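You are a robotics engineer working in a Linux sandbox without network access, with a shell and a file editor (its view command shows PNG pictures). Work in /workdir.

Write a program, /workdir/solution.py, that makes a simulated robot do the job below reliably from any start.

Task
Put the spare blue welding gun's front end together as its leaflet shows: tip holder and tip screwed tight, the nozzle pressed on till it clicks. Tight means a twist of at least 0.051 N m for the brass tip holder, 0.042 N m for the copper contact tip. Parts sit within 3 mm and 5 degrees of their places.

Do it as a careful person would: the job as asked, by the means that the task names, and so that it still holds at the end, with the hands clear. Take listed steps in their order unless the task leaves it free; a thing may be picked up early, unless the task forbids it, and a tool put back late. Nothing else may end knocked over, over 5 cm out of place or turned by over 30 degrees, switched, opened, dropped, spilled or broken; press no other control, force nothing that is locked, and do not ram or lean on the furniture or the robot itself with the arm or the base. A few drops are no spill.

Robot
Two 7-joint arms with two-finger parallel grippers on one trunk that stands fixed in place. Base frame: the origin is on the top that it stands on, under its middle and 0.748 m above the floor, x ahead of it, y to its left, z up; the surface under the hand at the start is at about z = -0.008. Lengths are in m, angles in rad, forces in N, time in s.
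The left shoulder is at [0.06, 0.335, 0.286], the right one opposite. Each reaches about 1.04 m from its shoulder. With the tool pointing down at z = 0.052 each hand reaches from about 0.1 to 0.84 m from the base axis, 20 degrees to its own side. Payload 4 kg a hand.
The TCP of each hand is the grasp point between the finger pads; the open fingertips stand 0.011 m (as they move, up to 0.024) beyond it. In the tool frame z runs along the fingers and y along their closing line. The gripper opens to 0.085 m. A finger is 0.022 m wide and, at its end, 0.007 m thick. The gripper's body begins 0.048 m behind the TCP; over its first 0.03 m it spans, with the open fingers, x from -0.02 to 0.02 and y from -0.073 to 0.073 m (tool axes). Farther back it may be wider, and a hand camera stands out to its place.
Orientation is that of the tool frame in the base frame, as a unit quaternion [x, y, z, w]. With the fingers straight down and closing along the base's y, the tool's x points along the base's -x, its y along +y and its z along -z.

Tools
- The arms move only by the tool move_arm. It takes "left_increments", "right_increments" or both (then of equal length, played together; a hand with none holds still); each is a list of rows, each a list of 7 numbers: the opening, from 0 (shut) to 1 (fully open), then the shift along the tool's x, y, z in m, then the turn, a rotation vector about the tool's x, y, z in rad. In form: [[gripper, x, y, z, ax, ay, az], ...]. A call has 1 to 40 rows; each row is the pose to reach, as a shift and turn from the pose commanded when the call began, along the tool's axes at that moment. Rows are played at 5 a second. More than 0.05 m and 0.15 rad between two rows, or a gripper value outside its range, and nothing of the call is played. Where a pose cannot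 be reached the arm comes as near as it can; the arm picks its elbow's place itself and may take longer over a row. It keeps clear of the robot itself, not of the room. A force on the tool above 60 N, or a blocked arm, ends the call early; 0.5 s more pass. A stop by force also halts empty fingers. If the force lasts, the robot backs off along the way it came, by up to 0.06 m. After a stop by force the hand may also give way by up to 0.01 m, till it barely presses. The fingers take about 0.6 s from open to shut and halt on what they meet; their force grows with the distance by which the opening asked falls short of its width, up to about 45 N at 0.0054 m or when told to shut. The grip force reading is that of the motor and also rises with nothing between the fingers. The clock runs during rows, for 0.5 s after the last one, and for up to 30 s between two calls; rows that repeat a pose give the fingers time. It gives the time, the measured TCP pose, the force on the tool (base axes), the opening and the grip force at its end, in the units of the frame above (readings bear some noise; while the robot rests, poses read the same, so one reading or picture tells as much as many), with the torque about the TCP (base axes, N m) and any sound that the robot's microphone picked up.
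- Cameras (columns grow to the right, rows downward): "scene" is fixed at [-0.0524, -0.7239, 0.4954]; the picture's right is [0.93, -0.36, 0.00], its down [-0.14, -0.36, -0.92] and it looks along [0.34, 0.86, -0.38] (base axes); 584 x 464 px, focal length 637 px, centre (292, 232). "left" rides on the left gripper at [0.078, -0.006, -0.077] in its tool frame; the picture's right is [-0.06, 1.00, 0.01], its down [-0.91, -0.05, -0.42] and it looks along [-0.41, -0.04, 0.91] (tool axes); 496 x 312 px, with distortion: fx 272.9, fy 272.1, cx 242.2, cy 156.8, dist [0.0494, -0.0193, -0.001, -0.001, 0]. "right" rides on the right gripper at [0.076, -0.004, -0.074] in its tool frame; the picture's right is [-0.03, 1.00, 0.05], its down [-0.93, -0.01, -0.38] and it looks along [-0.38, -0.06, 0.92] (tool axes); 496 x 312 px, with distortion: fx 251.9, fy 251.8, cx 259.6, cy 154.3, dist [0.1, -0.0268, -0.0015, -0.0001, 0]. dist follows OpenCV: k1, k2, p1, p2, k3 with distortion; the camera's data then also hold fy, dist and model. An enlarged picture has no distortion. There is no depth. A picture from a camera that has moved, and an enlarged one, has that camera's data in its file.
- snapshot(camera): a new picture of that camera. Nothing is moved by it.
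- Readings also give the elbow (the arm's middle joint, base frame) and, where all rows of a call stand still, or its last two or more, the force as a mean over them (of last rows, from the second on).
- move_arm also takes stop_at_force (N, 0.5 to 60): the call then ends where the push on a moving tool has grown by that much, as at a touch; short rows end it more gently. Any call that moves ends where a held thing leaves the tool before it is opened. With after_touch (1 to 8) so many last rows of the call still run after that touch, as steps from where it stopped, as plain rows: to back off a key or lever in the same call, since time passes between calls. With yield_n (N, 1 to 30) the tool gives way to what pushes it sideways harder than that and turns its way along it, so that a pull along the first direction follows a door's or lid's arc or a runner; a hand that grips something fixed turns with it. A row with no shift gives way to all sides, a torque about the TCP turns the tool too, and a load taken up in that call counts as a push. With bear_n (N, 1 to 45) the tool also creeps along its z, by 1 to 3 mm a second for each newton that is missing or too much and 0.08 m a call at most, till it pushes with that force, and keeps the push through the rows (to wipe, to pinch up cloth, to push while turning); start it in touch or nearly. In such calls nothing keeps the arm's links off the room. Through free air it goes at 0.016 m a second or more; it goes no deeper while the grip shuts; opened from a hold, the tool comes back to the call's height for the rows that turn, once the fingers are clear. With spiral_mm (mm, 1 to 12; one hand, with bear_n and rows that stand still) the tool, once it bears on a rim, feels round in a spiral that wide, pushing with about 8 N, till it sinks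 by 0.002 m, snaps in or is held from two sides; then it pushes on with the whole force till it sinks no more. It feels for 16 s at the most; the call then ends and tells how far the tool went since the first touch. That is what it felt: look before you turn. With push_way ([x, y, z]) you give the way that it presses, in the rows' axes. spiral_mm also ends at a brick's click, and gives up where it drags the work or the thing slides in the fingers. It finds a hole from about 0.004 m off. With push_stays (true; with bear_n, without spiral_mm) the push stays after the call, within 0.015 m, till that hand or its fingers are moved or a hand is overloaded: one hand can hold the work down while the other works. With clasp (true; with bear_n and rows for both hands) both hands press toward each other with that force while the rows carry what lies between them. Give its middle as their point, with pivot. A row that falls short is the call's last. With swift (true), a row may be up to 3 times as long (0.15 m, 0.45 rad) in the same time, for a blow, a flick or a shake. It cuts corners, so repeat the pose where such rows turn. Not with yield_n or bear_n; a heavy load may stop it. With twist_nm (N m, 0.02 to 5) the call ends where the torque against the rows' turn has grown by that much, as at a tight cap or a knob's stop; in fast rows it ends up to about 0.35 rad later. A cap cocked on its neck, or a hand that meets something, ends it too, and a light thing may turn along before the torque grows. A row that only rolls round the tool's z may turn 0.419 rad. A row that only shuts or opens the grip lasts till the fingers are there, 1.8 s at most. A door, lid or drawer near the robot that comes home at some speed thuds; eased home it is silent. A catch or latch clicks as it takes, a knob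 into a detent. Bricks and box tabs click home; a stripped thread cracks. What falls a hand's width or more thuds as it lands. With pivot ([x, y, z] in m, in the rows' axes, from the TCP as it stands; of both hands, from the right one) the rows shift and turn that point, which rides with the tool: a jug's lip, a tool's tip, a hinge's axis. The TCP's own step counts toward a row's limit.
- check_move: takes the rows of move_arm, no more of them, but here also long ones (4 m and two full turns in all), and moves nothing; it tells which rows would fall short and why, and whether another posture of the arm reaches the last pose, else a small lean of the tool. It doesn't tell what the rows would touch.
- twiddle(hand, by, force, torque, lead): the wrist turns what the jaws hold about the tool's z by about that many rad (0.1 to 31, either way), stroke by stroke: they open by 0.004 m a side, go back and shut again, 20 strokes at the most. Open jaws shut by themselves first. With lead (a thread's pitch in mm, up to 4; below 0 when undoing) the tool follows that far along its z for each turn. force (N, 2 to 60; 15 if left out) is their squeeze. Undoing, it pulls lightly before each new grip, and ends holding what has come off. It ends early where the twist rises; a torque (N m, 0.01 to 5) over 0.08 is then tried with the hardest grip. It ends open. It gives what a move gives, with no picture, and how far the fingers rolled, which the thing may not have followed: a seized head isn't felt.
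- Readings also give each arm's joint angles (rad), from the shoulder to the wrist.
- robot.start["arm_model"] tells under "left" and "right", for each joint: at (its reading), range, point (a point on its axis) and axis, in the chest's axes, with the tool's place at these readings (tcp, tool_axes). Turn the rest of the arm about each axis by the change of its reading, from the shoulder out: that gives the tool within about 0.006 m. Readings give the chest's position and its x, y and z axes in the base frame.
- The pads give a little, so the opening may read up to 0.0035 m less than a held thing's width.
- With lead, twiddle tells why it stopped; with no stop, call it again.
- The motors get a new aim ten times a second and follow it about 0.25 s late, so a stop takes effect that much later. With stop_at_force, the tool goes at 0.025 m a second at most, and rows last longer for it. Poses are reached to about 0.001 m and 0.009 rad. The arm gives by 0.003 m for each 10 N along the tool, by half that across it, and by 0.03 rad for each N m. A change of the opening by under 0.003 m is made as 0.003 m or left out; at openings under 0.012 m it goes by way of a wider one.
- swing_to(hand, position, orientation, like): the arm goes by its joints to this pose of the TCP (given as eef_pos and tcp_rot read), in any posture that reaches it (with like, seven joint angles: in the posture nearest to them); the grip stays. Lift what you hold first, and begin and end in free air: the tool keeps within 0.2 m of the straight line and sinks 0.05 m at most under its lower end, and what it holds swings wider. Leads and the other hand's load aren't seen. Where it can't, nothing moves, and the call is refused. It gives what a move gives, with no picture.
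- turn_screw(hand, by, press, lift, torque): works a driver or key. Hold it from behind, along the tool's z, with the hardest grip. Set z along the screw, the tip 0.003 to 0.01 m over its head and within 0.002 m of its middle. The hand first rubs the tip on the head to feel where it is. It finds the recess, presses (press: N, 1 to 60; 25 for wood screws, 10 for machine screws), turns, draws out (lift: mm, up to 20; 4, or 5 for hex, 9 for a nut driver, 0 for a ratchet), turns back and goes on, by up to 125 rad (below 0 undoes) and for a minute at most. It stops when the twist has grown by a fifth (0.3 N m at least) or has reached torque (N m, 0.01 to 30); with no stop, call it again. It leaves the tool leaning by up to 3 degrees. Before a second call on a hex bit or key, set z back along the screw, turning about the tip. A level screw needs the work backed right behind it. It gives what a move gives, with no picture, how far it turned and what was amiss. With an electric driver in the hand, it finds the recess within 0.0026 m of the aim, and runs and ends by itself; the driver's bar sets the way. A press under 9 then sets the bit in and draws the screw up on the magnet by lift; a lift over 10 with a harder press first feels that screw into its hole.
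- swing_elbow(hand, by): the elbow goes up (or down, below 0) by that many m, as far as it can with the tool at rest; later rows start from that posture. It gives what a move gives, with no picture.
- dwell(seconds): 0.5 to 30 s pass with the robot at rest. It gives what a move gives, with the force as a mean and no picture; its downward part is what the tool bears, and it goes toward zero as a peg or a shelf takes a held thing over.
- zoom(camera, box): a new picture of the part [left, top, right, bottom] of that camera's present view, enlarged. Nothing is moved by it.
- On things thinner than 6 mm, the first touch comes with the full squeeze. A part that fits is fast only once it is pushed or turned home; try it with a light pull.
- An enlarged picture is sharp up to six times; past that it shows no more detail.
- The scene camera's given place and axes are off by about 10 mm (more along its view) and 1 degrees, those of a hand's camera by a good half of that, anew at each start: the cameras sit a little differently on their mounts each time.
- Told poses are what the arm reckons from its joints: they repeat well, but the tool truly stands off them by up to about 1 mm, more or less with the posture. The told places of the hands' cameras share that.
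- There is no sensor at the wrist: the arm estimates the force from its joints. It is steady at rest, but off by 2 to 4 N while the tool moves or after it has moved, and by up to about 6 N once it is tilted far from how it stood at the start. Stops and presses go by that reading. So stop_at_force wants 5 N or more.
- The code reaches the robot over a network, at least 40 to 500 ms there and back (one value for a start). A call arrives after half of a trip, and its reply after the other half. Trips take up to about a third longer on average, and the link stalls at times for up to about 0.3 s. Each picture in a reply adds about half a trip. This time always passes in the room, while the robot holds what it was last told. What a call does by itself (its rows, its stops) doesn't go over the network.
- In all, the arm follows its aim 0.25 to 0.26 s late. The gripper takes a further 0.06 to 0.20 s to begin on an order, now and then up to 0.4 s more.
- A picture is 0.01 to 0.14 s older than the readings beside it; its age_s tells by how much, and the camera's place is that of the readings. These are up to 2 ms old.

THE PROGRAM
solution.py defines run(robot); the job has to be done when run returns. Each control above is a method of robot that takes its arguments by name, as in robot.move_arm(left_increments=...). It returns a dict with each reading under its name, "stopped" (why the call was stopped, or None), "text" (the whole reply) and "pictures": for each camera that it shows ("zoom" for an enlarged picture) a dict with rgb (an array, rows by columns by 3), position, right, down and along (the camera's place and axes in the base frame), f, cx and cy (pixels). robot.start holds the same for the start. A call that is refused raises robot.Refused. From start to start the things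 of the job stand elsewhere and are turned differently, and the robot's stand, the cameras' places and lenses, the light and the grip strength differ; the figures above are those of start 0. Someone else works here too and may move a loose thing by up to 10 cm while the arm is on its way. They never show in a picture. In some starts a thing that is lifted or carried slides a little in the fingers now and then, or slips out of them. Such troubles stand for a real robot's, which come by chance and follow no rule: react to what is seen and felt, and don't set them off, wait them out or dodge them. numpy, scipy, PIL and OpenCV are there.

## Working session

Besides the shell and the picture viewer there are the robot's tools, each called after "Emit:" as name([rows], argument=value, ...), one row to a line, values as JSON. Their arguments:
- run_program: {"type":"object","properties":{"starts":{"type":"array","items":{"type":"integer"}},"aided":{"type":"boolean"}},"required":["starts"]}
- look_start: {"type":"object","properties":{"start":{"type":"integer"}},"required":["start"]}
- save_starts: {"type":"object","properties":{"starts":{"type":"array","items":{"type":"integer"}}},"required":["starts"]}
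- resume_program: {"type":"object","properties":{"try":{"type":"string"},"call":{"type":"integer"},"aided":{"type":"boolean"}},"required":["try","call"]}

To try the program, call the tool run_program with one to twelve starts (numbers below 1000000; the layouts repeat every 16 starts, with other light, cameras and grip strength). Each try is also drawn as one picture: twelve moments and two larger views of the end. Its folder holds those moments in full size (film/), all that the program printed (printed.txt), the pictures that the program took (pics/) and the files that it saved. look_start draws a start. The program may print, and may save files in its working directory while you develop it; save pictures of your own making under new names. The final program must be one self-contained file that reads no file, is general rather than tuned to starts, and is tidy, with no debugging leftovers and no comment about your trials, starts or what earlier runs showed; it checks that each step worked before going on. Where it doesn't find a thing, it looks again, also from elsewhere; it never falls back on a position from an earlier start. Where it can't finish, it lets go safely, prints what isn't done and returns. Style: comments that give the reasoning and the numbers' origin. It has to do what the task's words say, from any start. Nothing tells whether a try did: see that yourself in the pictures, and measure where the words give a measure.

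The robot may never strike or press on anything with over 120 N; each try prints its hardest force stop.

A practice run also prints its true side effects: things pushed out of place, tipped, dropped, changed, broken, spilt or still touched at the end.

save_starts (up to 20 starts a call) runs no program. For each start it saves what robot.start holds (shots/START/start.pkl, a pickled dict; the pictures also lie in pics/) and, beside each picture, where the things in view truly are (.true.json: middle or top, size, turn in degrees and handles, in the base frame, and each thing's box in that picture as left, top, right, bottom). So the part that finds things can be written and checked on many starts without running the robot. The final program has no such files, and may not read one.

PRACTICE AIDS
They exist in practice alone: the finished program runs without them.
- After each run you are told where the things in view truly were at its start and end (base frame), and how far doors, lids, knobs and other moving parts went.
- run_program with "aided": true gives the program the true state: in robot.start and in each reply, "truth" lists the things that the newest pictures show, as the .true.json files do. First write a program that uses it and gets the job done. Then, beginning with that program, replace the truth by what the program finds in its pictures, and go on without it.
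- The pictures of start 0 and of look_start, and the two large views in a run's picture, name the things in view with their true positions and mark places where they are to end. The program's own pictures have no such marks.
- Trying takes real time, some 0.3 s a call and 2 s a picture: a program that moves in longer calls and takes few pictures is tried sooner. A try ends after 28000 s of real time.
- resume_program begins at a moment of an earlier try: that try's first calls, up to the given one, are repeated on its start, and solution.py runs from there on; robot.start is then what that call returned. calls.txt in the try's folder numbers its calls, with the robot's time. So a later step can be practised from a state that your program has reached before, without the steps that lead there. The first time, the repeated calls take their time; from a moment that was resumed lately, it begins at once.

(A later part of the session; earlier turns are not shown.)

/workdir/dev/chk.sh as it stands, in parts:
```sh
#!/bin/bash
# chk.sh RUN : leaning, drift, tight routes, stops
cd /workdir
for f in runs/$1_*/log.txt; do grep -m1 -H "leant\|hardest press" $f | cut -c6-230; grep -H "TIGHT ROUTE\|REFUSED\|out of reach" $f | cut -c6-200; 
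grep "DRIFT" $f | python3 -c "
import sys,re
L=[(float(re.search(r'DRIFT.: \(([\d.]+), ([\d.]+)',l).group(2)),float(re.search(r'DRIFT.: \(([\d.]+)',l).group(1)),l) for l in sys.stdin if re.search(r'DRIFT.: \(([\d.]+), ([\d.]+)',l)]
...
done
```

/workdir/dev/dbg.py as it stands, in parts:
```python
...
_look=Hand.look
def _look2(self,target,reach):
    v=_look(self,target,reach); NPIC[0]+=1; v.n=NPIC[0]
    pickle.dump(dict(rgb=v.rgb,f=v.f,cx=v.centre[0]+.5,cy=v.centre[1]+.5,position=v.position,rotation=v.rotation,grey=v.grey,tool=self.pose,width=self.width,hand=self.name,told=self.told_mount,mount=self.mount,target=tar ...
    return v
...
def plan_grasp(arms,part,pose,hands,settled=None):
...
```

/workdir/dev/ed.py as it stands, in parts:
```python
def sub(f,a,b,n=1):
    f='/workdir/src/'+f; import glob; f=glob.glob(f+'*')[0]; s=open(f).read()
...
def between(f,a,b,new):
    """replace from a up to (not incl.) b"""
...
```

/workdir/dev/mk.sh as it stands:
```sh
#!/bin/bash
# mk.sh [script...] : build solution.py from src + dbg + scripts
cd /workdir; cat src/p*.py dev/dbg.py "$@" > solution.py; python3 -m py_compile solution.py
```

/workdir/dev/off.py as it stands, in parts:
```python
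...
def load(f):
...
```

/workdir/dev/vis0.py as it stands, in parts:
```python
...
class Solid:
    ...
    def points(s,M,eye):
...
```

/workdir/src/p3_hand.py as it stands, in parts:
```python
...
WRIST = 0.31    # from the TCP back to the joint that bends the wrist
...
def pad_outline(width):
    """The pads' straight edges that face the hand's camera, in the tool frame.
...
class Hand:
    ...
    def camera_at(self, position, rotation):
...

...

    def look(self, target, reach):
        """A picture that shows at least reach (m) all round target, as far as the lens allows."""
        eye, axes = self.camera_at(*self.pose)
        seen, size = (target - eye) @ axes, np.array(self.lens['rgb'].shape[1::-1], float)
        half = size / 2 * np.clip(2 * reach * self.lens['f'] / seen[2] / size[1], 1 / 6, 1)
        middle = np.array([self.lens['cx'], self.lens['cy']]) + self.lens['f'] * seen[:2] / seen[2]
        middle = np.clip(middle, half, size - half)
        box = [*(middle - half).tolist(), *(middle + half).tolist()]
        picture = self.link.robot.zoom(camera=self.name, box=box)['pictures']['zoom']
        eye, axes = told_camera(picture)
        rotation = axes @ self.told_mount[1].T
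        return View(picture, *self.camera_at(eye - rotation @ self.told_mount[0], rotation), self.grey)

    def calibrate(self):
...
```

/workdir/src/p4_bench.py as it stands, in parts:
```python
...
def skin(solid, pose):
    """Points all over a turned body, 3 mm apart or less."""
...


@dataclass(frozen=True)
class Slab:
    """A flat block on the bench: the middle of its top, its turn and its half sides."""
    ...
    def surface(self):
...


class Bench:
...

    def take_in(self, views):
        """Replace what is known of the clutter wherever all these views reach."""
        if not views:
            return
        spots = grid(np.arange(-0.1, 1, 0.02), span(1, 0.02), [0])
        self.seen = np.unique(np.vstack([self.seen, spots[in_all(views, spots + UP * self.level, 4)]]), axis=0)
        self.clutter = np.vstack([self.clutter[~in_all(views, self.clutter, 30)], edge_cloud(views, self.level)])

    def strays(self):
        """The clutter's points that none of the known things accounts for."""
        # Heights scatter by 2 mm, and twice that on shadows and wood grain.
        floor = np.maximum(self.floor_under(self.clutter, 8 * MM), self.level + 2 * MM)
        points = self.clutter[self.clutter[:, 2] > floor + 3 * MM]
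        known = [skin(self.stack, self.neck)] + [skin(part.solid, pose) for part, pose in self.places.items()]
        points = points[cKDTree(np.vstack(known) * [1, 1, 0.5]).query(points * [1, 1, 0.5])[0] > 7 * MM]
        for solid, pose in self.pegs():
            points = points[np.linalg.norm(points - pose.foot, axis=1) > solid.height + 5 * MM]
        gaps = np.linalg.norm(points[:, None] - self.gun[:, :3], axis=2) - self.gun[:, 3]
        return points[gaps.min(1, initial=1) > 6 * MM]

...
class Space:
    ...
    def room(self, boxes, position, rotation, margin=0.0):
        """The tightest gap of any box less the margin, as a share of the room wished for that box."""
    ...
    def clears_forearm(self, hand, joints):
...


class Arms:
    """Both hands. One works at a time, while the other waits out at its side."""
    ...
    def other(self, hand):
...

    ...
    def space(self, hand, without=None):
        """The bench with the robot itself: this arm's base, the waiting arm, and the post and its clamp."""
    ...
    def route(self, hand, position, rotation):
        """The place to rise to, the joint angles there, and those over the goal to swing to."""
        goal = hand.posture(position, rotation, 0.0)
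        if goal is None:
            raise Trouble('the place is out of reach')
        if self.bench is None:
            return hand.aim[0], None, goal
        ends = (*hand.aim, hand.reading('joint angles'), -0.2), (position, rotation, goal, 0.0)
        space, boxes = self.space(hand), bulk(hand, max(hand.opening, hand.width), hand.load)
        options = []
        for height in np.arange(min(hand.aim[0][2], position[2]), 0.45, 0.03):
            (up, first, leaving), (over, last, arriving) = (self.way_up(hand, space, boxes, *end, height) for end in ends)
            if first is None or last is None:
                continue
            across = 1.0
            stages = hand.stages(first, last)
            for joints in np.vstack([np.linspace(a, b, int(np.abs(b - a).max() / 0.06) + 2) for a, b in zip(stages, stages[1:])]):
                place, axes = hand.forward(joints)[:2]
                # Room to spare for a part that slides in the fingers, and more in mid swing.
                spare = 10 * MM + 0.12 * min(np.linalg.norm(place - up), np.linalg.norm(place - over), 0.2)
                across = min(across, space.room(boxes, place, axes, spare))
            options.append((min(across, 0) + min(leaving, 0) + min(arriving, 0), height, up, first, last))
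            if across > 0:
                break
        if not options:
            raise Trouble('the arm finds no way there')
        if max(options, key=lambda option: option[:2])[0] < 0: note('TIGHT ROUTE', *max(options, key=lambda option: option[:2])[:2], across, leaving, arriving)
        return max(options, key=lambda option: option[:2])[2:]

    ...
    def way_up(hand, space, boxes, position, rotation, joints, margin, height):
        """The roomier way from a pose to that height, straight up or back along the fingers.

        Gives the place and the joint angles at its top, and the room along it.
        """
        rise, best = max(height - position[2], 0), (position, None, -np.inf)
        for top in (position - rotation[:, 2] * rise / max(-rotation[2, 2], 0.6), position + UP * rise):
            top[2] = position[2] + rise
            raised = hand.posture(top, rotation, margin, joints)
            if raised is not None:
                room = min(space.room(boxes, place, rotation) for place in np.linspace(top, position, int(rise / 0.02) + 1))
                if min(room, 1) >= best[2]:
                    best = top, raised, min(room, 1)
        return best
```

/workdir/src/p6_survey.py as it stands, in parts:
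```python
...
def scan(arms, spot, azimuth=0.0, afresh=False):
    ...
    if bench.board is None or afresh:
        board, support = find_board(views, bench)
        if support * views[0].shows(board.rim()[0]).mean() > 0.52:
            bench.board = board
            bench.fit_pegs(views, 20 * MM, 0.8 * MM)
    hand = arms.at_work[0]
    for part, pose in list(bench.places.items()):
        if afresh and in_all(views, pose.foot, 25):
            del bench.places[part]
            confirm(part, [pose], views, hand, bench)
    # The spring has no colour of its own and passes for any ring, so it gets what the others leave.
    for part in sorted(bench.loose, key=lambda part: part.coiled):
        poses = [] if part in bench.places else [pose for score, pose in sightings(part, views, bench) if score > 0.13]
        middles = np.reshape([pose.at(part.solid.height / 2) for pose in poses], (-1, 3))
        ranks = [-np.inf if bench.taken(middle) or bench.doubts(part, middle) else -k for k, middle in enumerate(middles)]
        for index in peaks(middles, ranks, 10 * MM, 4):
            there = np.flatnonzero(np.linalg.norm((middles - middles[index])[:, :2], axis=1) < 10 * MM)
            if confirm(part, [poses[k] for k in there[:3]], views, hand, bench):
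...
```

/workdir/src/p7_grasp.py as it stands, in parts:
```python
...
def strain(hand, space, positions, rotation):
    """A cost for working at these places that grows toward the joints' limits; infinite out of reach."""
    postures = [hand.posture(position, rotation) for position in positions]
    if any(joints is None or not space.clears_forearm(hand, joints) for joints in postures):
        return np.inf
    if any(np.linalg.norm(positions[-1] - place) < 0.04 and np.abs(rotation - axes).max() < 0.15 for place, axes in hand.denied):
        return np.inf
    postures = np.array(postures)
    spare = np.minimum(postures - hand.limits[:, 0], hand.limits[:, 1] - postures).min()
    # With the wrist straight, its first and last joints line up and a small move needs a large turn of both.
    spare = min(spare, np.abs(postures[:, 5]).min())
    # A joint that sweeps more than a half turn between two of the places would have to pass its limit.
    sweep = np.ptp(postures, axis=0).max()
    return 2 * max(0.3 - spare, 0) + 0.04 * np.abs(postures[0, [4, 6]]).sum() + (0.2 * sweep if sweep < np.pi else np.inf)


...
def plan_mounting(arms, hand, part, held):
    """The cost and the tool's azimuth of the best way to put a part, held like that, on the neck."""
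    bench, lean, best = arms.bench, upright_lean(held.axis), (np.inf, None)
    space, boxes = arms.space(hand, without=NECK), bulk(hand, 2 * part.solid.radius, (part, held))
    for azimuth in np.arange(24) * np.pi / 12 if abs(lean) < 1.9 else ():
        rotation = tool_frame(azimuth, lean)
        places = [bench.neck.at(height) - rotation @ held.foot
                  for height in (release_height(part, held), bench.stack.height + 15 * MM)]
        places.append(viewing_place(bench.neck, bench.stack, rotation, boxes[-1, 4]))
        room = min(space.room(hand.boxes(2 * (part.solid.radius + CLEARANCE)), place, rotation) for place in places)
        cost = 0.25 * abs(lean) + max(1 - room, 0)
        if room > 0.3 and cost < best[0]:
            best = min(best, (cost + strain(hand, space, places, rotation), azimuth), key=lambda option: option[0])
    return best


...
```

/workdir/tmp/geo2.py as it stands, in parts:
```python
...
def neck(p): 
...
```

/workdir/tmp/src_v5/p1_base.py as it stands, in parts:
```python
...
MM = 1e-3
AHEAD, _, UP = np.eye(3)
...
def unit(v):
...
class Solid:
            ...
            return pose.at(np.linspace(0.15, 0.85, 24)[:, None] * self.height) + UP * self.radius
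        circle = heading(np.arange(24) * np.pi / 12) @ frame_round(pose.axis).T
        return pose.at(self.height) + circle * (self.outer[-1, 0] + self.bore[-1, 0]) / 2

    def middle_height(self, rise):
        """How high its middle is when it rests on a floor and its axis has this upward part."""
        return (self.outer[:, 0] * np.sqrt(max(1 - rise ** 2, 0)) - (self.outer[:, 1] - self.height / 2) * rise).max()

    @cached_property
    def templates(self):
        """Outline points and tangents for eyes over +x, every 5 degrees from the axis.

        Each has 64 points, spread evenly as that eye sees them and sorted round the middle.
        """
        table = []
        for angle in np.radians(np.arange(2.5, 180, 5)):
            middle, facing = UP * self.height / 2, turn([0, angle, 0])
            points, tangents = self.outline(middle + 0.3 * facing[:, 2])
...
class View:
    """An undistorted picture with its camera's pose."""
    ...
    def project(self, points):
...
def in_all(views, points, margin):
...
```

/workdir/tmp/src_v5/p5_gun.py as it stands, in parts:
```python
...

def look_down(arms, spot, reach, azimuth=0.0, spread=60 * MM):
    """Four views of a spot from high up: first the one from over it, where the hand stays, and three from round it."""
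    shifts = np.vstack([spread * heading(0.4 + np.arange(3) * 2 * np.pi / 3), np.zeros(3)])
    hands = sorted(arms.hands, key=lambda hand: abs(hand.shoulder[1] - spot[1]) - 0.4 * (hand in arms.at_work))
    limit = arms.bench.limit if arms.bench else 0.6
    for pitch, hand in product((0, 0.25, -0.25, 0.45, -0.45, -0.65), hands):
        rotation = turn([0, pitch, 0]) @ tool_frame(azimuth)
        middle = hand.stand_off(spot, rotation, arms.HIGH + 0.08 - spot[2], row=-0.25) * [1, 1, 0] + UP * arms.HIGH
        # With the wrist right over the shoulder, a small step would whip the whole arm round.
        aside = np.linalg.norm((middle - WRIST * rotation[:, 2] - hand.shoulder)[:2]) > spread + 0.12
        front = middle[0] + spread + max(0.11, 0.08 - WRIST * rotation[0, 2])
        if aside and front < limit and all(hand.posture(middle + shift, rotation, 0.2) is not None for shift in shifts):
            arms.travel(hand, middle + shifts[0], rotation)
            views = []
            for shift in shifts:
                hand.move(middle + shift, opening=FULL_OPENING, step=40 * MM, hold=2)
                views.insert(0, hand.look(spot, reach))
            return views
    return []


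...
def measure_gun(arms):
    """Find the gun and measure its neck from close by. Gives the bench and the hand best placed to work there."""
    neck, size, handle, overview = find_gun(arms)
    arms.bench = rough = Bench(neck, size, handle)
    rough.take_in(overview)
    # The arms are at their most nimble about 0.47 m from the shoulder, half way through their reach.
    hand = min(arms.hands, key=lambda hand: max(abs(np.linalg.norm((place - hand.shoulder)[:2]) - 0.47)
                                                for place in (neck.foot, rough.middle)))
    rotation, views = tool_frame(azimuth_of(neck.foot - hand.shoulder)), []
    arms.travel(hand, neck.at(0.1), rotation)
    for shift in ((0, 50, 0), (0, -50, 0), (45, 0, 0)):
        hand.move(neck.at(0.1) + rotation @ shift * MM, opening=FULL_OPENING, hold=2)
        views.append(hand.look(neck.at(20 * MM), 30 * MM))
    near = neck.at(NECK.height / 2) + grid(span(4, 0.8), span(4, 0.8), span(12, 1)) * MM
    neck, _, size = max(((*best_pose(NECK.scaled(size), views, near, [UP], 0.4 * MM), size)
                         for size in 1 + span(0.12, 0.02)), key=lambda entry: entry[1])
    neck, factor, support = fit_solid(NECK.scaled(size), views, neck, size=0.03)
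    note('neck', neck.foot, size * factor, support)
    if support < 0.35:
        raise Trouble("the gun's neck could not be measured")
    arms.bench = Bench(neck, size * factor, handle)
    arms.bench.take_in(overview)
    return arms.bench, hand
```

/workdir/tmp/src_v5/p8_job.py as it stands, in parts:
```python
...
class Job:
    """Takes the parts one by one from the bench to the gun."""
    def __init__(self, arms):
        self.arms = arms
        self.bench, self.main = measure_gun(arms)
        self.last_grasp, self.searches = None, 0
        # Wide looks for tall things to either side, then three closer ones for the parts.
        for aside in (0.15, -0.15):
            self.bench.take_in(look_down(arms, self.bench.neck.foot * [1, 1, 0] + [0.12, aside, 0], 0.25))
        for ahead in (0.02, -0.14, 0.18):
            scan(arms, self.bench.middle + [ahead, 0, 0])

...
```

```bash
cd /workdir && cat dev/off.py dev/ed.py; echo ----; cat tmp/t55.py; echo ----; cat tmp/t56.py; echo ---; cat tmp/t30.py; nproc; ls runs | tail -20
```

```text
import glob,pickle,time,sys
for f in sorted(glob.glob('/workdir/src/p*.py')): exec(compile(open(f).read(),f,'exec'))
np.set_printoptions(suppress=True,linewidth=170,precision=4)
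VERB=[False]
def note(*a):
    if VERB[0]: print('  #',*[round(float(x),4) if isinstance(x,(float,np.floating)) else x for x in a])
def load(f):
    d=pickle.load(open(f,'rb')); v=View(d,d['position'],d['rotation'],d.get('grey',np.ones(3)*50)); v.tool=d['tool']; v.width=d['width']; v.d=d; return v
def overlay(view,P=None,sc=2,gamma=0.7,col=(0,255,255),im=None):
    if im is None: im=cv2.resize((255*(view.rgb/255.)**gamma).astype('u1'),None,fx=sc,fy=sc,interpolation=cv2.INTER_CUBIC)
    if P is not None:
        for (u,v),c in zip((view.project(P)+.5)*sc,np.broadcast_to(col,(len(P),3))):
            if 0<=u<im.shape[1] and 0<=v<im.shape[0]: im[int(v),int(u)]=c
    return im
def mosaic(ims,cols,name='tmp/a.png'):
    h=max(i.shape[0] for i in ims);w=max(i.shape[1] for i in ims)
    M=np.zeros((h*-(-len(ims)//cols),w*cols,3),'u1')
    for k,i in enumerate(ims): M[k//cols*h:k//cols*h+i.shape[0],k%cols*w:k%cols*w+i.shape[1]]=i
    cv2.imwrite(name,M[...,::-1])
def views_of(run):
    A=[load(f) for f in sorted(glob.glob(f'/workdir/runs/{run}/v*.pkl'))]
    if run.startswith('019'):
        import os
        cache=f'/workdir/runs/{run}/mounts.pkl'
        if not os.path.exists(cache):
            M={}
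            for h in('left','right'):
                C=[v for v in A if v.d['who']=='calibrate' and v.d['hand']==h]; M[h]=fit_mount({v:v.width for v in C},C[0].d['told'])[0]
            pickle.dump(M,open(cache,'wb'))
        M=pickle.load(open(cache,'rb'))
        for v in A:
            e,a=v.d['mount']; Rt=v.d['rotation']@a.T; pt=v.d['position']-Rt@e; e,a=v.d['mount']=M[v.d['hand']]; v.position,v.rotation=pt+Rt@e,Rt@a
    return A
KS={0:.988,1:1.022,2:.99,3:1.06,4:.986,5:1.012,6:.982,7:1.048,8:.971,9:.972,10:.928,11:1.037,12:1.075,13:1.075,14:.98,15:1.045}
LV={0:-8,1:-7.4,2:0,3:-7.4,4:-2.2,5:-8.6,6:-8,7:-5.4,8:-3,9:-4.4,10:-5,11:-9.3,12:0,13:-3,14:-5.3,15:-1}
def truth_gap(*a): return ''
class Fake:
    start=pickle.load(open('/workdir/shots/0/start.pkl','rb')); Refused=Exception
def state(f):
    d=pickle.load(open(f,'rb')); A=Arms(Fake); B=A.bench=Bench(Pose(d['neck'],UP),d['scale'],d['neck']+d['back']); parts=list(B.loose)
    B.places={parts[k]:Pose(*v) for k,v in d['places'].items()}; B.board=d['board'] and Slab(*d['board']); B.plate=Slab(*d['plate']); B.clutter=d['clutter']; B.seen=d['seen']*[1,1,0]; B.stack=Solid(*d['stack'],1.0)
    H={h.name:h for h in A.hands}
    for n,m in d['mounts'].items(): H[n].mount=m
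    return A,parts[d['part']],Pose(*d['pose']),[H[n] for n in d['hands']],d['settled']
def scale_of(run): return pickle.load(open(f'/workdir/runs/{run}/g01.pkl','rb'))['scale']
import re
def tiles_of(run):
    A=views_of(run); ns=[int(m) for m in re.findall(r'look_down<scan v(\d+)',open(f'/workdir/runs/{run}/log.txt').read())]
    return [[A[n-1] for n in ns[i:i+4]][::-1] for i in range(0,len(ns),4)]
def confirms(run):
    n=None
    for l in open(f'/workdir/runs/{run}/log.txt'):
        m=re.search(r'confirm<scan v(\d+)',l)
        if m: n=int(m.group(1))
        if '# confirm' in l:
            name=re.search(r'confirm ([a-z ]+) ',l).group(1); a=[np.array(x.split(),float) for x in re.findall(r'\[([^\]]*)\]',l)]
            nums=[float(x) for x in l.split(name)[1].split('[')[0].split()]
            yield name,n,nums,a[0],unit(a[1]),(np.linalg.norm(a[2]) if len(a)>2 else -1)
def hold_gap(*a): return ''
def sub(f,a,b,n=1):
    f='/workdir/src/'+f; import glob; f=glob.glob(f+'*')[0]; s=open(f).read()
    assert s.count(a)>=1,(f,a[:60]); assert n==0 or s.count(a)==n,(f,a[:60],s.count(a))
    open(f,'w').write(s.replace(a,b))
def between(f,a,b,new):
    """replace from a up to (not incl.) b"""
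    import glob; f=glob.glob('/workdir/src/'+f+'*')[0]; s=open(f).read()
    i=s.index(a); j=s.index(b,i+1) if b else len(s)
    open(f,'w').write(s[:i]+new+s[j:])
----
exec(open('dev/off.py').read())
def bigmap(A,hand,extra=[],S=900):
    B=A.bench; im=np.full((760,1300,3),255,'u1'); px=lambda p:(int(750-p[1]*S),int(680-p[0]*S))
    for p in B.seen: cv2.circle(im,px(p),1,(200,200,200),-1)
    sp=A.space(hand); o=np.argsort(sp.points[:,2])
    for p,r in zip(sp.points[o],sp.radii[o]):
        c=cv2.applyColorMap(np.uint8([[np.clip((p[2]-B.level)/.25,0,1)**.5*255]]),cv2.COLORMAP_JET)[0,0,::-1].tolist()
        cv2.circle(im,px(p),max(int(r*S),1),c,1 if r>.005 else -1)
    for L in extra:
        for a,b in zip(L,L[1:]): cv2.line(im,px(a),px(b),(0,0,0),2); cv2.putText(im,'%d'%(b[2]*1e3),px(b),0,.4,(255,0,255))
    return im
if __name__=='__main__':
    A,part,pose,H,st=state(sys.argv[1]); g=plan_grasp(A,part,pose,H,st); h=g.hand; held=g.pose.seen_from(g.position,g.rotation); del A.bench.places[part]
    c,az=plan_mounting(A,h,part,held); R=tool_frame(az,upright_lean(held.axis)); p=viewing_place(A.bench.neck,A.bench.stack,R,bulk(h,0,(part,held))[-1,4]); j=h.posture(p,R); print(c,az,p,j)
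    P=h.forward(j)[2]; print(P)
    mosaic([bigmap(A,h,[list(P[1:])+[p]])],1)
----
exec(open('dev/off.py').read())
import os
from multiprocessing import Pool
src=open('tmp/src_v5/p6_survey.py').read(); exec(src[src.index('def edge_cloud'):src.index('def find_board')].replace('edge_cloud','old_cloud'))
def one(run):
    fs=sorted(glob.glob(f'runs/{run}/v*.pkl')); T=pickle.load(open(fs[-1],'rb'))['truth']
    if 'grip' not in T: return ''
    g=np.array(T['grip']['centre']); top=g+UP*T['grip']['size'][2]/2; B=state(f'runs/{run}/g01.pkl')[0].bench
    ns=[int(m) for m in re.findall(r'look_down<\w+ v(\d+)',open(f'runs/{run}/log.txt').read())][:24]; out=f'{run}'; fp=[[0,0],[0,0]]
    C=np.array([t['centre'] for t in T.values() if 'size' in t and 'board' not in t['name']]); S=np.array([t['size'] for t in T.values() if 'size' in t and 'board' not in t['name']])
    for i in range(0,len(ns),4):
        V=[load(f'runs/{run}/v{n:03d}.pkl') for n in ns[i:i+4]][::-1]
        for k,f in enumerate((old_cloud,edge_cloud)):
            B.clutter=c=f(V,B.level); s=B.strays(); s=s[(s[:,0]>.14)&(s[:,0]<B.neck.foot[0]+.14)&(abs(s[:,1]-B.neck.foot[1])<.45)]
            ok=((np.linalg.norm((s[:,None]-C)[...,:2],axis=2)<np.minimum(S[:,:2].max(1)/2,.11)+.01)&(s[:,None,2]<C[:,2]+S[:,2]/2+.012)).any(1)
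            fp[k][0]+=int((~ok&(s[:,2]<.05)).sum()); fp[k][1]+=int((~ok&(s[:,2]>=.05)).sum())
        if in_all(V,top,12):
            c=c[np.linalg.norm((c-g)[:,:2],axis=1)<.03]
            out+=f' | n{len(c)} hi{(c[:,2]>top[2]-.02).sum()}'
    return out+f'  false old {fp[0]} new {fp[1]}'
print('\n'.join(x for x in Pool(8).map(one,[r for r in sorted(os.listdir('runs')) if r[:3] in('028','029','032')]) if x))
---
exec(open('dev/off.py').read())
def closemap(A,part,pose,hand,S=2200):
    B=A.bench; im=np.full((520,520,3),255,'u1'); c0=pose.at(part.solid.height/2)
    px=lambda p:(int(260-(p[1]-c0[1])*S),int(260-(p[0]-c0[0])*S))
    sp=A.space(hand,without=part); o=np.argsort(sp.points[:,2])
    for p,r in zip(sp.points[o],sp.radii[o]):
        c=cv2.applyColorMap(np.uint8([[np.clip((p[2]-B.level)/.15,0,1)**.5*255]]),cv2.COLORMAP_JET)[0,0,::-1].tolist()
        cv2.circle(im,px(p),max(int(r*S),1),c,1 if r>.005 else -1)
    for p in B.strays(): cv2.circle(im,px(p),4,(0,0,0),1)
    for p in skin(part.solid,pose): cv2.circle(im,px(p),1,(255,0,255),-1)
    return im
if __name__=='__main__':
  ims=[]
  for f in sys.argv[1:]:
    A,part,pose,H,_=state(f); ims.append(closemap(A,part,pose,H[0])); cv2.putText(ims[-1],f[5:]+part.name,(3,12),0,.45,(0,0,0),1)
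  mosaic(ims,3)
2
029_start69
029_start80
029_start83
029_start84
029_start87
029_start88
029_start90
029_start91
029_start93
029_start95
030_start80
031_start80
032_start100
032_start101
032_start104
032_start107
032_start80
032_start96
032_start97
032_start99
```

```bash
cd /workdir && diff tmp/src_v5/p6_survey.py src/p6_survey.py; cat tmp/t53.py; cat dev/vm.py
```

```text
17,18c17,19
<     # Even steps in 1 / distance are even steps in the picture: about a third of a pixel.
<     heights = first.position[2] - 1 / np.linspace(*1 / (first.position[2] - level - np.array([-0.012, 0.22])), 240)
---
>     # Even steps in 1 / distance are even steps in the picture; these are a third of a pixel.
>     nearness = 1 / (first.position[2] - level + 0.012), 1 / 0.22
>     heights = first.position[2] - 1 / np.arange(*nearness, 1 / (3 * first.f * np.linalg.norm(views[1].position - first.position)))
31,32c32,38
<     sure = (least < 0.6) & (least < 0.65 * rival)
<     points = first.on_level(np.argwhere(edge)[sure, ::-1], heights[best[sure]])
---
>     # A tall thing stands against another background in each view, so its edges match less well.
>     leeway = np.where(heights[best] > level + TALL / 2, 1.25, 1.0)
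>     sure = (least < 0.6 * leeway) & (least < 0.65 * leeway * rival)
>     points = first.on_level(np.argwhere(edge)[:, ::-1], heights[best])
>     # Chance matches come alone; a true edge has company within a few pixels and steps.
>     marks = np.c_[np.argwhere(edge), best][sure]
>     points = points[sure][cKDTree(marks).query_ball_point(marks, 4.5, return_length=True) >= 6]
34,35d39
<     # Chance matches come alone; a true edge has company.
<     points = points[cKDTree(points).query_ball_point(points, 4 * MM, return_length=True) >= 5]
exec(open('dev/off.py').read())
ims=[]
for a in sys.argv[1:]:
    r,n=a.split(':'); n=int(n); run=f'02{r[0]}_start{r[2:]}' if r[1]=='_' else r
    name,_,nums,mid,ax,gap=next(c for c in confirms(run) if c[1]==n); s=[p for p in KIT if p.name==name][0].scaled(scale_of(run)).solid
    v=load(f'runs/{run}/v{n:03d}.pkl'); im=overlay(v,s.placed_outline(Pose(mid-ax*s.height/2,ax),v.position)[0][::3],sc=.7)[:,50:300].copy(); cv2.putText(im,a,(2,12),0,.45,(255,255,0)); ims.append(im)
mosaic(ims,6)
# vm.py dir cols scale n n n : montage of saved views
import sys,pickle,cv2,numpy as np,glob
d,cols,sc=sys.argv[1],int(sys.argv[2]),float(sys.argv[3]); ns=[]
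if not d.startswith('runs'): d=sorted(glob.glob('/workdir/runs/'+(d if '_' in d else '*_start'+d)))[-1]
for a in sys.argv[4:]:
    ns+=list(range(int(a.split('-')[0]),int(a.split('-')[-1])+1))
ims=[]
for n in ns:
    try: v=pickle.load(open(f'{d}/v{n:03d}.pkl','rb'))
    except FileNotFoundError: continue
    im=cv2.resize((255*(v['rgb']/255.)**0.7).astype('u1'),None,fx=sc,fy=sc,interpolation=cv2.INTER_CUBIC if sc>1 else cv2.INTER_AREA)
    cv2.putText(im,f"{n} {v['hand'][0]} {v['who']}",(3,12),0,0.4,(255,255,0),1); ims.append(im)
h,w=ims[0].shape[:2]; M=np.zeros((h*-(-len(ims)//cols),w*cols,3),'u1')
for k,i in enumerate(ims): M[k//cols*h:k//cols*h+i.shape[0],k%cols*w:k%cols*w+i.shape[1]]=i[:h,:w]
cv2.imwrite('/workdir/tmp/a.png',M[...,::-1])
```

```bash
cd /workdir && ls runs/032_start100 | grep -v pkl; grep -n "look_down" runs/032_start100/log.txt | grep zoom | head -30 | awk '{print $4,$5}' | tr '\n' ' '; python3 dev/vm.py runs/032_start100 3 0.9 4 8 12 16 19 23 27 31 35
```

```text
calls.txt
film
film.png
log.txt
pics
printed.txt
solution.py
look_down<neck_beside v9 look_down<neck_beside v10 look_down<neck_beside v11 look_down<neck_beside v12 look_down<__init__ v16 look_down<__init__ v17 look_down<__init__ v18 look_down<__init__ v19 look_down<__init__ v20 look_down<__init__ v21 look_down<__init__ v22 look_down<__init__ v23 look_down<scan v24 look_down<scan v25 look_down<scan v26 look_down<scan v27 look_down<scan v39 look_down<scan v40 look_down<scan v41 look_down<scan v42 look_down<scan v48 look_down<scan v49 look_down<scan v50 look_down<scan v51 look_down<scan v89 look_down<scan v90 look_down<scan v91 look_down<scan v92 
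```

View /workdir/tmp/a.png

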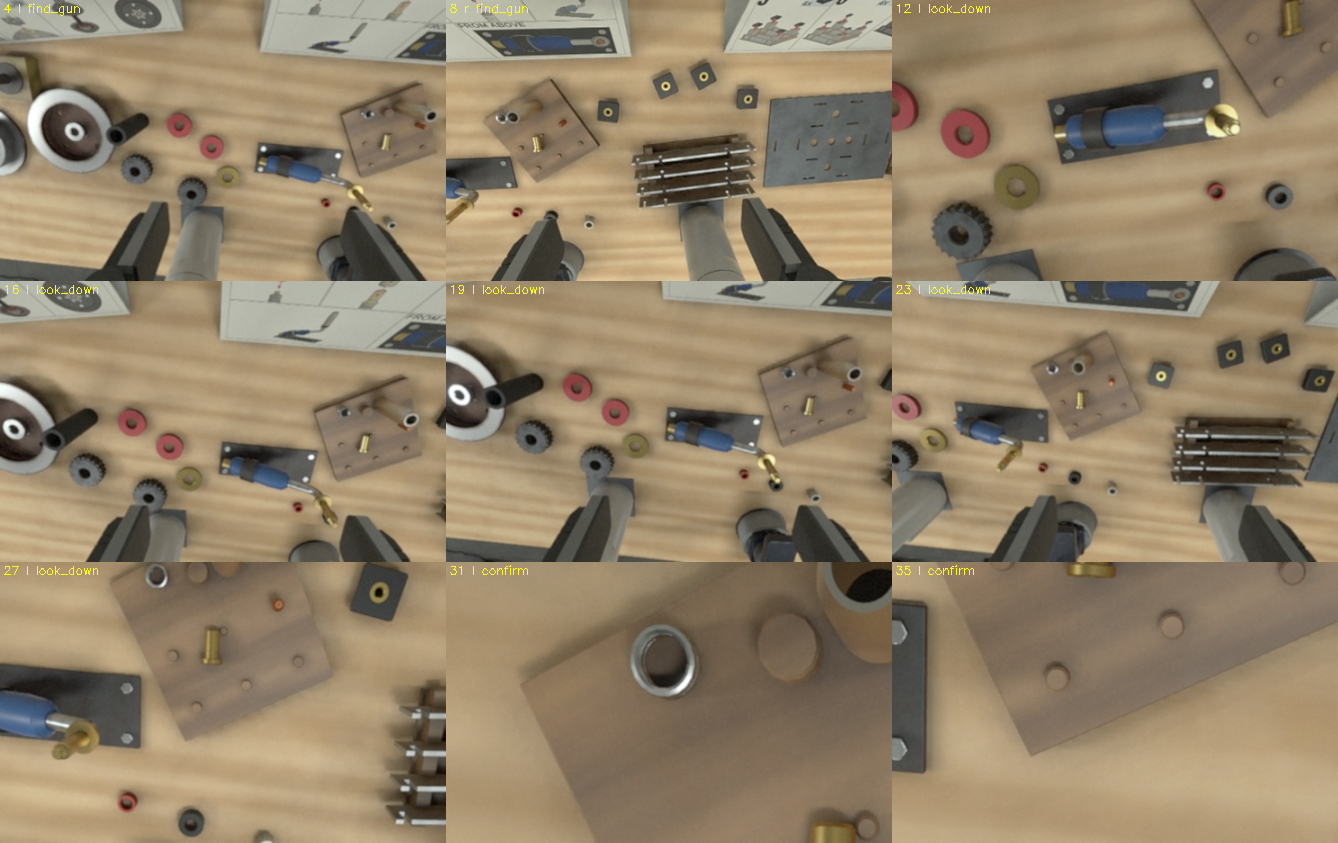

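```bash
cd /workdir && mkdir -p tmp/src_v6 && cp src/* tmp/src_v6/ && cat > tmp/e1.py <<'EOF'
exec(open('dev/ed.py').read())
# crop the fingers
sub('p3','''    def look(self, target, reach):
        """A picture that shows at least reach (m) all round target, as far as the lens allows."""
''','''    def look(self, target, reach, fingers=True):
        """A picture that shows at least reach (m) all round target, as far as the lens allows.

        Without fingers it is cut off where they begin.
        """
''')
sub('p3','''        return View(picture, *self.camera_at(eye - rotation @ self.told_mount[0], rotation), self.grey)
''','''        position = eye - rotation @ self.told_mount[0]
        view = View(picture, *self.camera_at(position, rotation), self.grey)
        if not fingers:
            view.cut(view.project(position + pad_outline(self.width)[0] @ rotation.T)[:, 1].min() - 0.025 * view.f)
        return view
''')
sub('p1','''    @cached_property
    def tints(self):''','''    def cut(self, row):
        self.rgb = self.rgb[:int(row)]
        self.size[1] = len(self.rgb)

    @cached_property
    def tints(self):''')
sub('p5','''def look_down(arms, spot, reach, azimuth=0.0, spread=60 * MM):''','''def look_down(arms, spot, reach, azimuth=0.0, spread=60 * MM, high=Arms.HIGH):''')
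sub('p5','''arms.HIGH + 0.08 - spot[2], row=-0.25) * [1, 1, 0] + UP * arms.HIGH''','''high + 0.08 - spot[2], row=-0.25) * [1, 1, 0] + UP * high''')
sub('p5','''hand.look(spot, reach))
            return views''','''hand.look(spot, reach, fingers=False))
            return views''')
sub('p4','''spots[in_all(views, spots + UP * self.level, 4)]]), axis=0)
''','''spots]), axis=0)
''')
sub('p4','''        self.seen = np.unique(''','''        for height in (self.level, self.level + TALL):
            spots = spots[in_all(views, spots + UP * height, 4)]
        self.seen = np.unique(''')
sub('p5','''    rough.take_in(overview)
''','''    # Wide looks for tall things, as far round the gun as the hand and the forearm may get.
    for ahead, aside in ((0.4, -0.26), (0.2, -0.26), (0.2, 0.26), (0.4, 0.26))[::1 if arms.hands[1] in arms.at_work else -1]:
        rough.take_in(look_down(arms, np.array([ahead, neck.foot[1] + aside, 0.05]), 1.0, high=0.46))
''')
sub('p5','''    arms.bench.take_in(overview)
''','''    arms.bench.clutter, arms.bench.seen = rough.clutter, rough.seen
    arms.bench.take_in(overview)
''')
between('p8','''        # Wide looks for tall''','''        for ahead in (0.02''','')
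# ghosts
sub('p4','''    def take_in(self, views):''','''    def lift(self, part):
        """A part has been gripped: forget its place, and the clutter that it made there."""
        self.clutter = apart_from(self.clutter, skin(part.solid, self.places.pop(part)))

    def take_in(self, views):''')
sub('p4','''        points = points[cKDTree(np.vstack(known) * [1, 1, 0.5]).query(points * [1, 1, 0.5])[0] > 7 * MM]
''','''        points = apart_from(points, np.vstack(known))
''')
sub('p4','''@dataclass(frozen=True)
class Slab:''','''def apart_from(points, known):
    """The measured points that don't belong to a known surface. Their heights are half as good as their places."""
    return points[cKDTree(known * [1, 1, 0.5]).query(points * [1, 1, 0.5])[0] > 7 * MM]


@dataclass(frozen=True)
class Slab:''')
sub('p8','''        del bench.places[part]
        self.last_grasp''','''        bench.lift(part)
        self.last_grasp''')
# load at the viewing place
sub('p7','''        cost = 0.25 * abs(lean) + max(1 - room, 0)
''','''        room = min(room, space.room(boxes, places[-1], rotation))
        cost = 0.25 * abs(lean) + max(1 - room, 0)
''')
# straight elbow
sub('p7','''    spare = min(spare, np.abs(postures[:, 5]).min())
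''','''    # With the elbow nearly straight, no reach is left for rising or stepping aside.
    spare = min(spare, np.abs(postures[:, 5]).min(), np.abs(postures[:, 3]).min() - 0.6)
''')
# routes
sub('p4','''                across = min(across, space.room(boxes, place, axes, spare))
''','''                across = min(across, space.room(boxes, place, axes, spare) if space.clears_forearm(hand, joints) else -9)
''')
sub('p4','''        """The roomier way from a pose to that height, straight up or back along the fingers.
''','''        """The roomiest way from a pose to that height: slanting from or to the shoulder, along the fingers, or straight up.
''')
sub('p4','''        for top in (position - rotation[:, 2] * rise / max(-rotation[2, 2], 0.6), position + UP * rise):
            top[2] = position[2] + rise
''','''        outward = unit((position - WRIST * rotation[:, 2] - hand.shoulder) * [1, 1, 0])
        for slant in (0.6 * outward, -1.2 * outward, -0.6 * outward, rotation[:, 2] / min(rotation[2, 2], -0.6), UP):
            top = position + rise * np.array([slant[0], slant[1], 1])
''')
EOF
python3 tmp/e1.py && sed -i 's/def _look2(self,target,reach):/def _look2(self,target,reach,**k):/; s/v=_look(self,target,reach); NPIC/v=_look(self,target,reach,**k); NPIC/' dev/dbg.py && dev/mk.sh && dev/chk.sh 032 | cut -c1-170; python3 - <<'EOF'
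import pickle,glob
for f in sorted(glob.glob('/workdir/runs/02[6-9]_*/g01.pkl')+glob.glob('/workdir/runs/032_*/g01.pkl')):
    d=pickle.load(open(f,'rb')); s=int(f.split('start')[1].split('/')[0]); print(s%16,s,d['neck'].round(3),d['back'].round(2))
EOF
```

```text
032_start100/log.txt:304 590.5 move_ l travel<put_on_neck  [247.9, 118.4, 119.8] F [-1.6, 2.9, 1.3] w 12.8 stopped in row 10 (left hand): the arm was blocked (forearm on 
032_start100/log.txt:  # TIGHT ROUTE -2.1564 0.329 0.7133 1 -2.1564
032_start100/log.txt:  # TIGHT ROUTE -4.017 0.389 -0.0976 -3.9367 1
032_start100/log.txt:  # TIGHT ROUTE -0.2 0.0906 0.1511 -0.2 1
032_start100/log.txt:  # TIGHT ROUTE -2.104 0.1843 0.9439 -2.104 1
032_start100 drifts 2 max 0.12 lowest elbow 0.6541 383 817.9 twidd r screw<drive_home
032_start101/log.txt:  # TIGHT ROUTE -4.1121 0.329 -1.4954 1 -inf
032_start101/log.txt:45 76.6 move_ r measure_gun<__init__  [158.1, 247.0, 208.8] F [0.4, -0.9, 0.2] w 85.2  {'right hand out of reach, approached as far as the arm can': 
032_start101/log.txt:  # TIGHT ROUTE -3.4108 0.4188 -2.1179 -inf 1
032_start101/log.txt:47 80.4 move_ r travel<withdraw  [157.9, 247.0, 208.8] F [0.4, -0.8, 0.2] w 85.2  {'right hand out of reach, approached as far as the arm can': 'row 
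032_start101/log.txt:  # TIGHT ROUTE -2.1699 0.3384 -2.1699 1 -inf
032_start101/log.txt:  # TIGHT ROUTE -0.1293 0.256 0.1203 -0.1293 1
032_start101/log.txt:  # TIGHT ROUTE -23.7355 0.0938 -23.7355 -inf 1
032_start101/log.txt:  # TIGHT ROUTE -1.9339 0.3859 -1.9339 -inf 1
032_start101/log.txt:  # TIGHT ROUTE -1.4196 0.2881 -1.5518 1 -inf
032_start101/log.txt:  # TIGHT ROUTE -0.2 0.131 0.0968 -0.2 1
032_start101/log.txt:  # TIGHT ROUTE -0.3333 0.1159 0.7783 -0.3333 1
032_start101/log.txt:  # TIGHT ROUTE -2.2525 0.1811 0.0626 -2.2525 1
032_start101/log.txt:  # TIGHT ROUTE -1.4441 0.3261 -1.6199 -inf 1
032_start101 drifts 13 max 0.14 lowest elbow 0.5451 165 276.5 move_ r views_round<measure_part
032_start104/log.txt:  # TIGHT ROUTE -1.792 0.3307 1.0 1 -1.792
032_start104/log.txt:  # TIGHT ROUTE -25.6654 0.2107 -23.3227 -inf 1
032_start104/log.txt:  # TIGHT ROUTE -0.2 0.2011 0.8724 -0.2 1
032_start104/log.txt:  # TIGHT ROUTE -3.4198 0.3066 -3.4198 1 -inf
032_start104/log.txt:  # TIGHT ROUTE -0.2 0.1246 0.2453 -0.2 1
032_start104/log.txt:  # TIGHT ROUTE -0.2 0.1686 0.675 -0.2 1
032_start104/log.txt:  # TIGHT ROUTE -0.3333 0.0902 0.7542 -0.3333 1
032_start104/log.txt:  # TIGHT ROUTE -2.0626 0.1829 1.0 -2.0626 1
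032_start107/log.txt:  # TIGHT ROUTE -0.8944 0.3293 1.0 -0.8944 1
032_start107/log.txt:  # TIGHT ROUTE -0.9432 0.36 -1.0083 1 -inf
032_start107/log.txt:  # TIGHT ROUTE -0.2 0.1882 0.9179 -0.2 1
032_start107/log.txt:  # TIGHT ROUTE -0.1017 0.0696 1.0 -0.1017 1
032_start107/log.txt:  # TIGHT ROUTE -0.3333 0.0843 1.0 -0.3333 1
032_start107/log.txt:  # TIGHT ROUTE -2.3854 0.1805 1.0 -2.3854 1
032_start107 drifts 12 max 0.31 lowest elbow 0.551 1046 1670.8 twidd l screw<drive_home
032_start80/log.txt:  # TIGHT ROUTE -0.0869 0.1018 1.0 -0.0869 1
032_start80/log.txt:  # TIGHT ROUTE -0.3333 0.0859 1.0 -0.3333 1
032_start80/log.txt:  # TIGHT ROUTE -2.1568 0.1794 1.0 -2.1568 1
032_start80/ drifts 10 max 0.3 lowest elbow 0.5551 397 784.5 twidd l screw<drive_home
032_start96/log.txt:  # TIGHT ROUTE -0.2 0.1028 1.0 -0.2 1
032_start96/log.txt:  # TIGHT ROUTE -0.3333 0.0853 1.0 -0.3333 1
032_start96/log.txt:  # TIGHT ROUTE -2.1782 0.179 1.0 -2.1782 1
032_start96/ drifts 10 max 0.3 lowest elbow 0.5531 348 640.7 twidd l screw<drive_home
032_start97/log.txt:  # TIGHT ROUTE -0.9277 0.331 1.0 1 -0.9277
032_start97/log.txt:  # TIGHT ROUTE -2.8825 0.331 1.0 -2.8825 1
032_start97/log.txt:  # TIGHT ROUTE -0.2 0.1616 1.0 -0.2 1
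032_start97/log.txt:  # TIGHT ROUTE -0.3333 0.1214 0.3637 -0.3333 1
032_start97/log.txt:  # TIGHT ROUTE -0.2 0.0734 0.2859 -0.2 1
032_start97/log.txt:  # TIGHT ROUTE -0.3333 0.1172 0.4432 -0.3333 1
032_start97/log.txt:  # TIGHT ROUTE -2.3399 0.182 0.4911 -2.3399 1
032_start97/ drifts 5 max 0.13 lowest elbow 0.5571 266 450.7 twidd r screw<drive_home
032_start99/log.txt:  # TIGHT ROUTE -0.6348 0.3333 1.0 1 -0.6348
032_start99/log.txt:  # TIGHT ROUTE -2.3324 0.3333 1.0 -2.3324 1
032_start99/log.txt:  # TIGHT ROUTE -0.003 0.1605 -0.003 1 -inf
032_start99/log.txt:  # TIGHT ROUTE -3.9506 0.0775 -4.2713 -inf 1
032_start99/log.txt:  # TIGHT ROUTE -0.2 0.093 0.7304 -0.2 1
032_start99/log.txt:  # TIGHT ROUTE -1.7633 0.1705 -1.7633 1 -inf
032_start99/log.txt:  # TIGHT ROUTE -2.4723 0.2288 -2.2874 -inf 1
032_start99/log.txt:  # TIGHT ROUTE -0.06 0.2494 1.0 -0.06 1
032_start99/log.txt:  # TIGHT ROUTE -0.06 0.2496 1.0 -0.06 1
032_start99/log.txt:  # TIGHT ROUTE -0.06 0.2587 1.0 -0.06 1
032_start99/log.txt:  # TIGHT ROUTE -0.06 0.2409 1.0 -0.06 1
032_start99/log.txt:  # TIGHT ROUTE -0.199 0.0731 0.9583 -0.199 1
032_start99/log.txt:  # TIGHT ROUTE -0.2 0.0905 0.4906 -0.2 1
032_start99/log.txt:  # TIGHT ROUTE -2.3568 0.1846 1.0 -2.3568 1
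032_start99/ drifts 5 max 0.15 lowest elbow 0.5701 507 954.1 twidd l screw<drive_home
0 48 [0.278 0.034 0.106] [-0.11  0.99 -0.  ]
4 52 [0.232 0.059 0.111] [ 0.07  1.   -0.  ]
5 53 [0.204 0.234 0.109] [-0.03  1.   -0.  ]
6 54 [0.238 0.294 0.105] [-0.04  1.   -0.  ]
7 55 [0.251 0.045 0.115] [ 0.07  1.   -0.  ]
8 56 [0.338 0.252 0.11 ] [ 0.12  0.99 -0.  ]
10 58 [0.245 0.307 0.101] [-0.06  1.   -0.  ]
12 60 [0.281 0.064 0.124] [-0.01  1.   -0.  ]
13 61 [0.265 0.112 0.121] [ 0.06  1.   -0.  ]
15 63 [ 0.254 -0.037  0.119] [ 0.07  1.   -0.  ]
0 48 [0.278 0.034 0.106] [-0.1   0.99 -0.  ]
3 51 [ 0.272 -0.171  0.115] [-0.06  1.   -0.  ]
4 52 [0.232 0.059 0.111] [ 0.07  1.   -0.  ]
5 53 [0.204 0.234 0.109] [-0.03  1.   -0.  ]
10 58 [0.245 0.307 0.102] [-0.07  1.   -0.  ]
11 59 [0.304 0.052 0.11 ] [ 0.06  1.   -0.  ]
1 65 [0.272 0.156 0.11 ] [ 0.07  1.   -0.  ]
2 66 [0.279 0.028 0.115] [-0.09  1.   -0.  ]
5 69 [0.205 0.235 0.109] [-0.06  1.   -0.  ]
6 70 [0.237 0.294 0.106] [-0.03  1.   -0.  ]
7 71 [0.251 0.045 0.116] [ 0.06  1.   -0.  ]
8 72 [0.338 0.251 0.108] [ 0.12  0.99 -0.  ]
9 73 [ 0.264 -0.013  0.109] [ 0.04  1.   -0.  ]
12 76 [0.28  0.064 0.122] [ 0.02  1.   -0.  ]
13 77 [0.264 0.111 0.121] [ 0.05  1.   -0.  ]
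14 78 [0.233 0.115 0.108] [ 0.  1. -0.]
5 69 [0.205 0.234 0.109] [-0.05  1.   -0.  ]
0 80 [0.278 0.034 0.106] [-0.08  1.   -0.  ]
3 83 [ 0.272 -0.17   0.114] [-0.06  1.   -0.  ]
4 84 [0.232 0.058 0.113] [ 0.06  1.   -0.  ]
7 87 [0.251 0.045 0.116] [ 0.06  1.   -0.  ]
8 88 [0.338 0.251 0.109] [ 0.11  0.99 -0.  ]
10 90 [0.243 0.306 0.102] [-0.04  1.   -0.  ]
11 91 [0.305 0.051 0.11 ] [ 0.08  1.   -0.  ]
13 93 [0.264 0.111 0.121] [ 0.06  1.   -0.  ]
15 95 [ 0.255 -0.037  0.121] [ 0.07  1.   -0.  ]
4 100 [0.232 0.059 0.112] [ 0.06  1.   -0.  ]
5 101 [0.204 0.235 0.11 ] [-0.04  1.   -0.  ]
8 104 [0.338 0.251 0.109] [ 0.12  0.99 -0.  ]
11 107 [0.304 0.051 0.11 ] [ 0.09  1.   -0.  ]
0 80 [0.279 0.033 0.106] [-0.08  1.   -0.  ]
0 96 [0.279 0.033 0.106] [-0.1  1.  -0. ]
1 97 [0.271 0.156 0.11 ] [ 0.06  1.   -0.  ]
3 99 [ 0.272 -0.171  0.115] [-0.07  1.   -0.  ]
```

View /workdir/runs/032_start101/film.png

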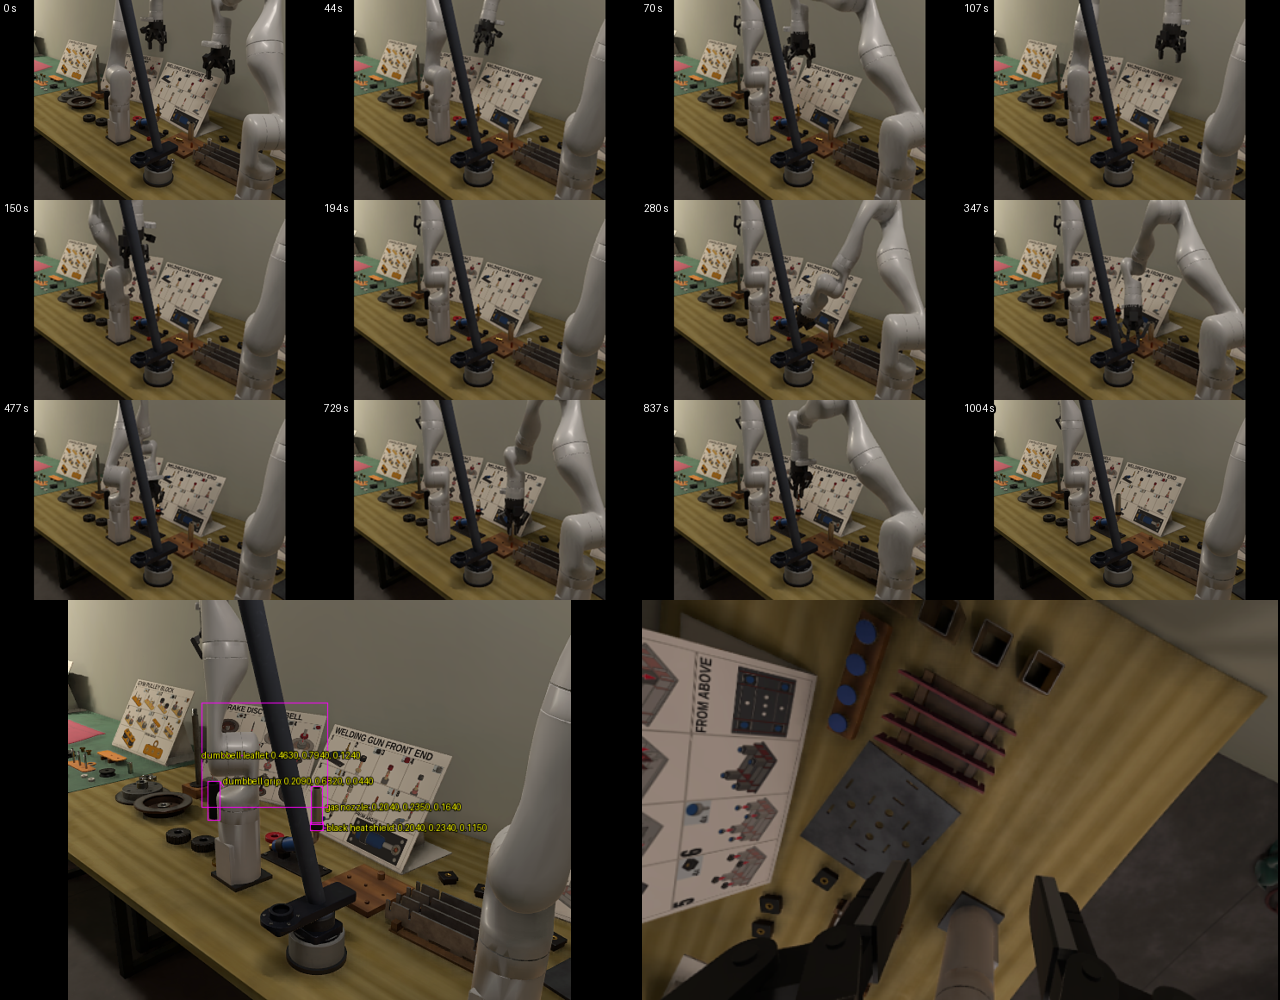

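```bash
cd /workdir && cat > tmp/e2.py <<'EOF'
exec(open('dev/ed.py').read())
between('p5','''    for ahead, aside in ((0.4, -0.26)''','''    # The arms are at their most''','''    side = np.sign(arms.at_work[0].shoulder[1])
    for ahead, aside in ((0.15, 0.26), (-0.06, 0.26), (-0.06, -0.26), (0.15, -0.26)):
        rough.take_in(look_down(arms, neck.foot + [ahead, side * aside, -TALL / 2], 1.0, high=arms.HIGH + 0.1))
''')
EOF
python3 tmp/e2.py; cat > tmp/s2.py <<'EOF'

def _run(robot):
    arms=Arms(robot); job=Job(arms); B=arms.bench
    print([p.name for p in B.loose if p not in B.places], 'missing', len(B.clutter), len(B.strays()))
    for p,pose in list(B.places.items()): plan_grasp(arms,p,pose,[job.main,arms.other(job.main)])
EOF
dev/mk.sh tmp/s2.py
```

```text
(no output)
```

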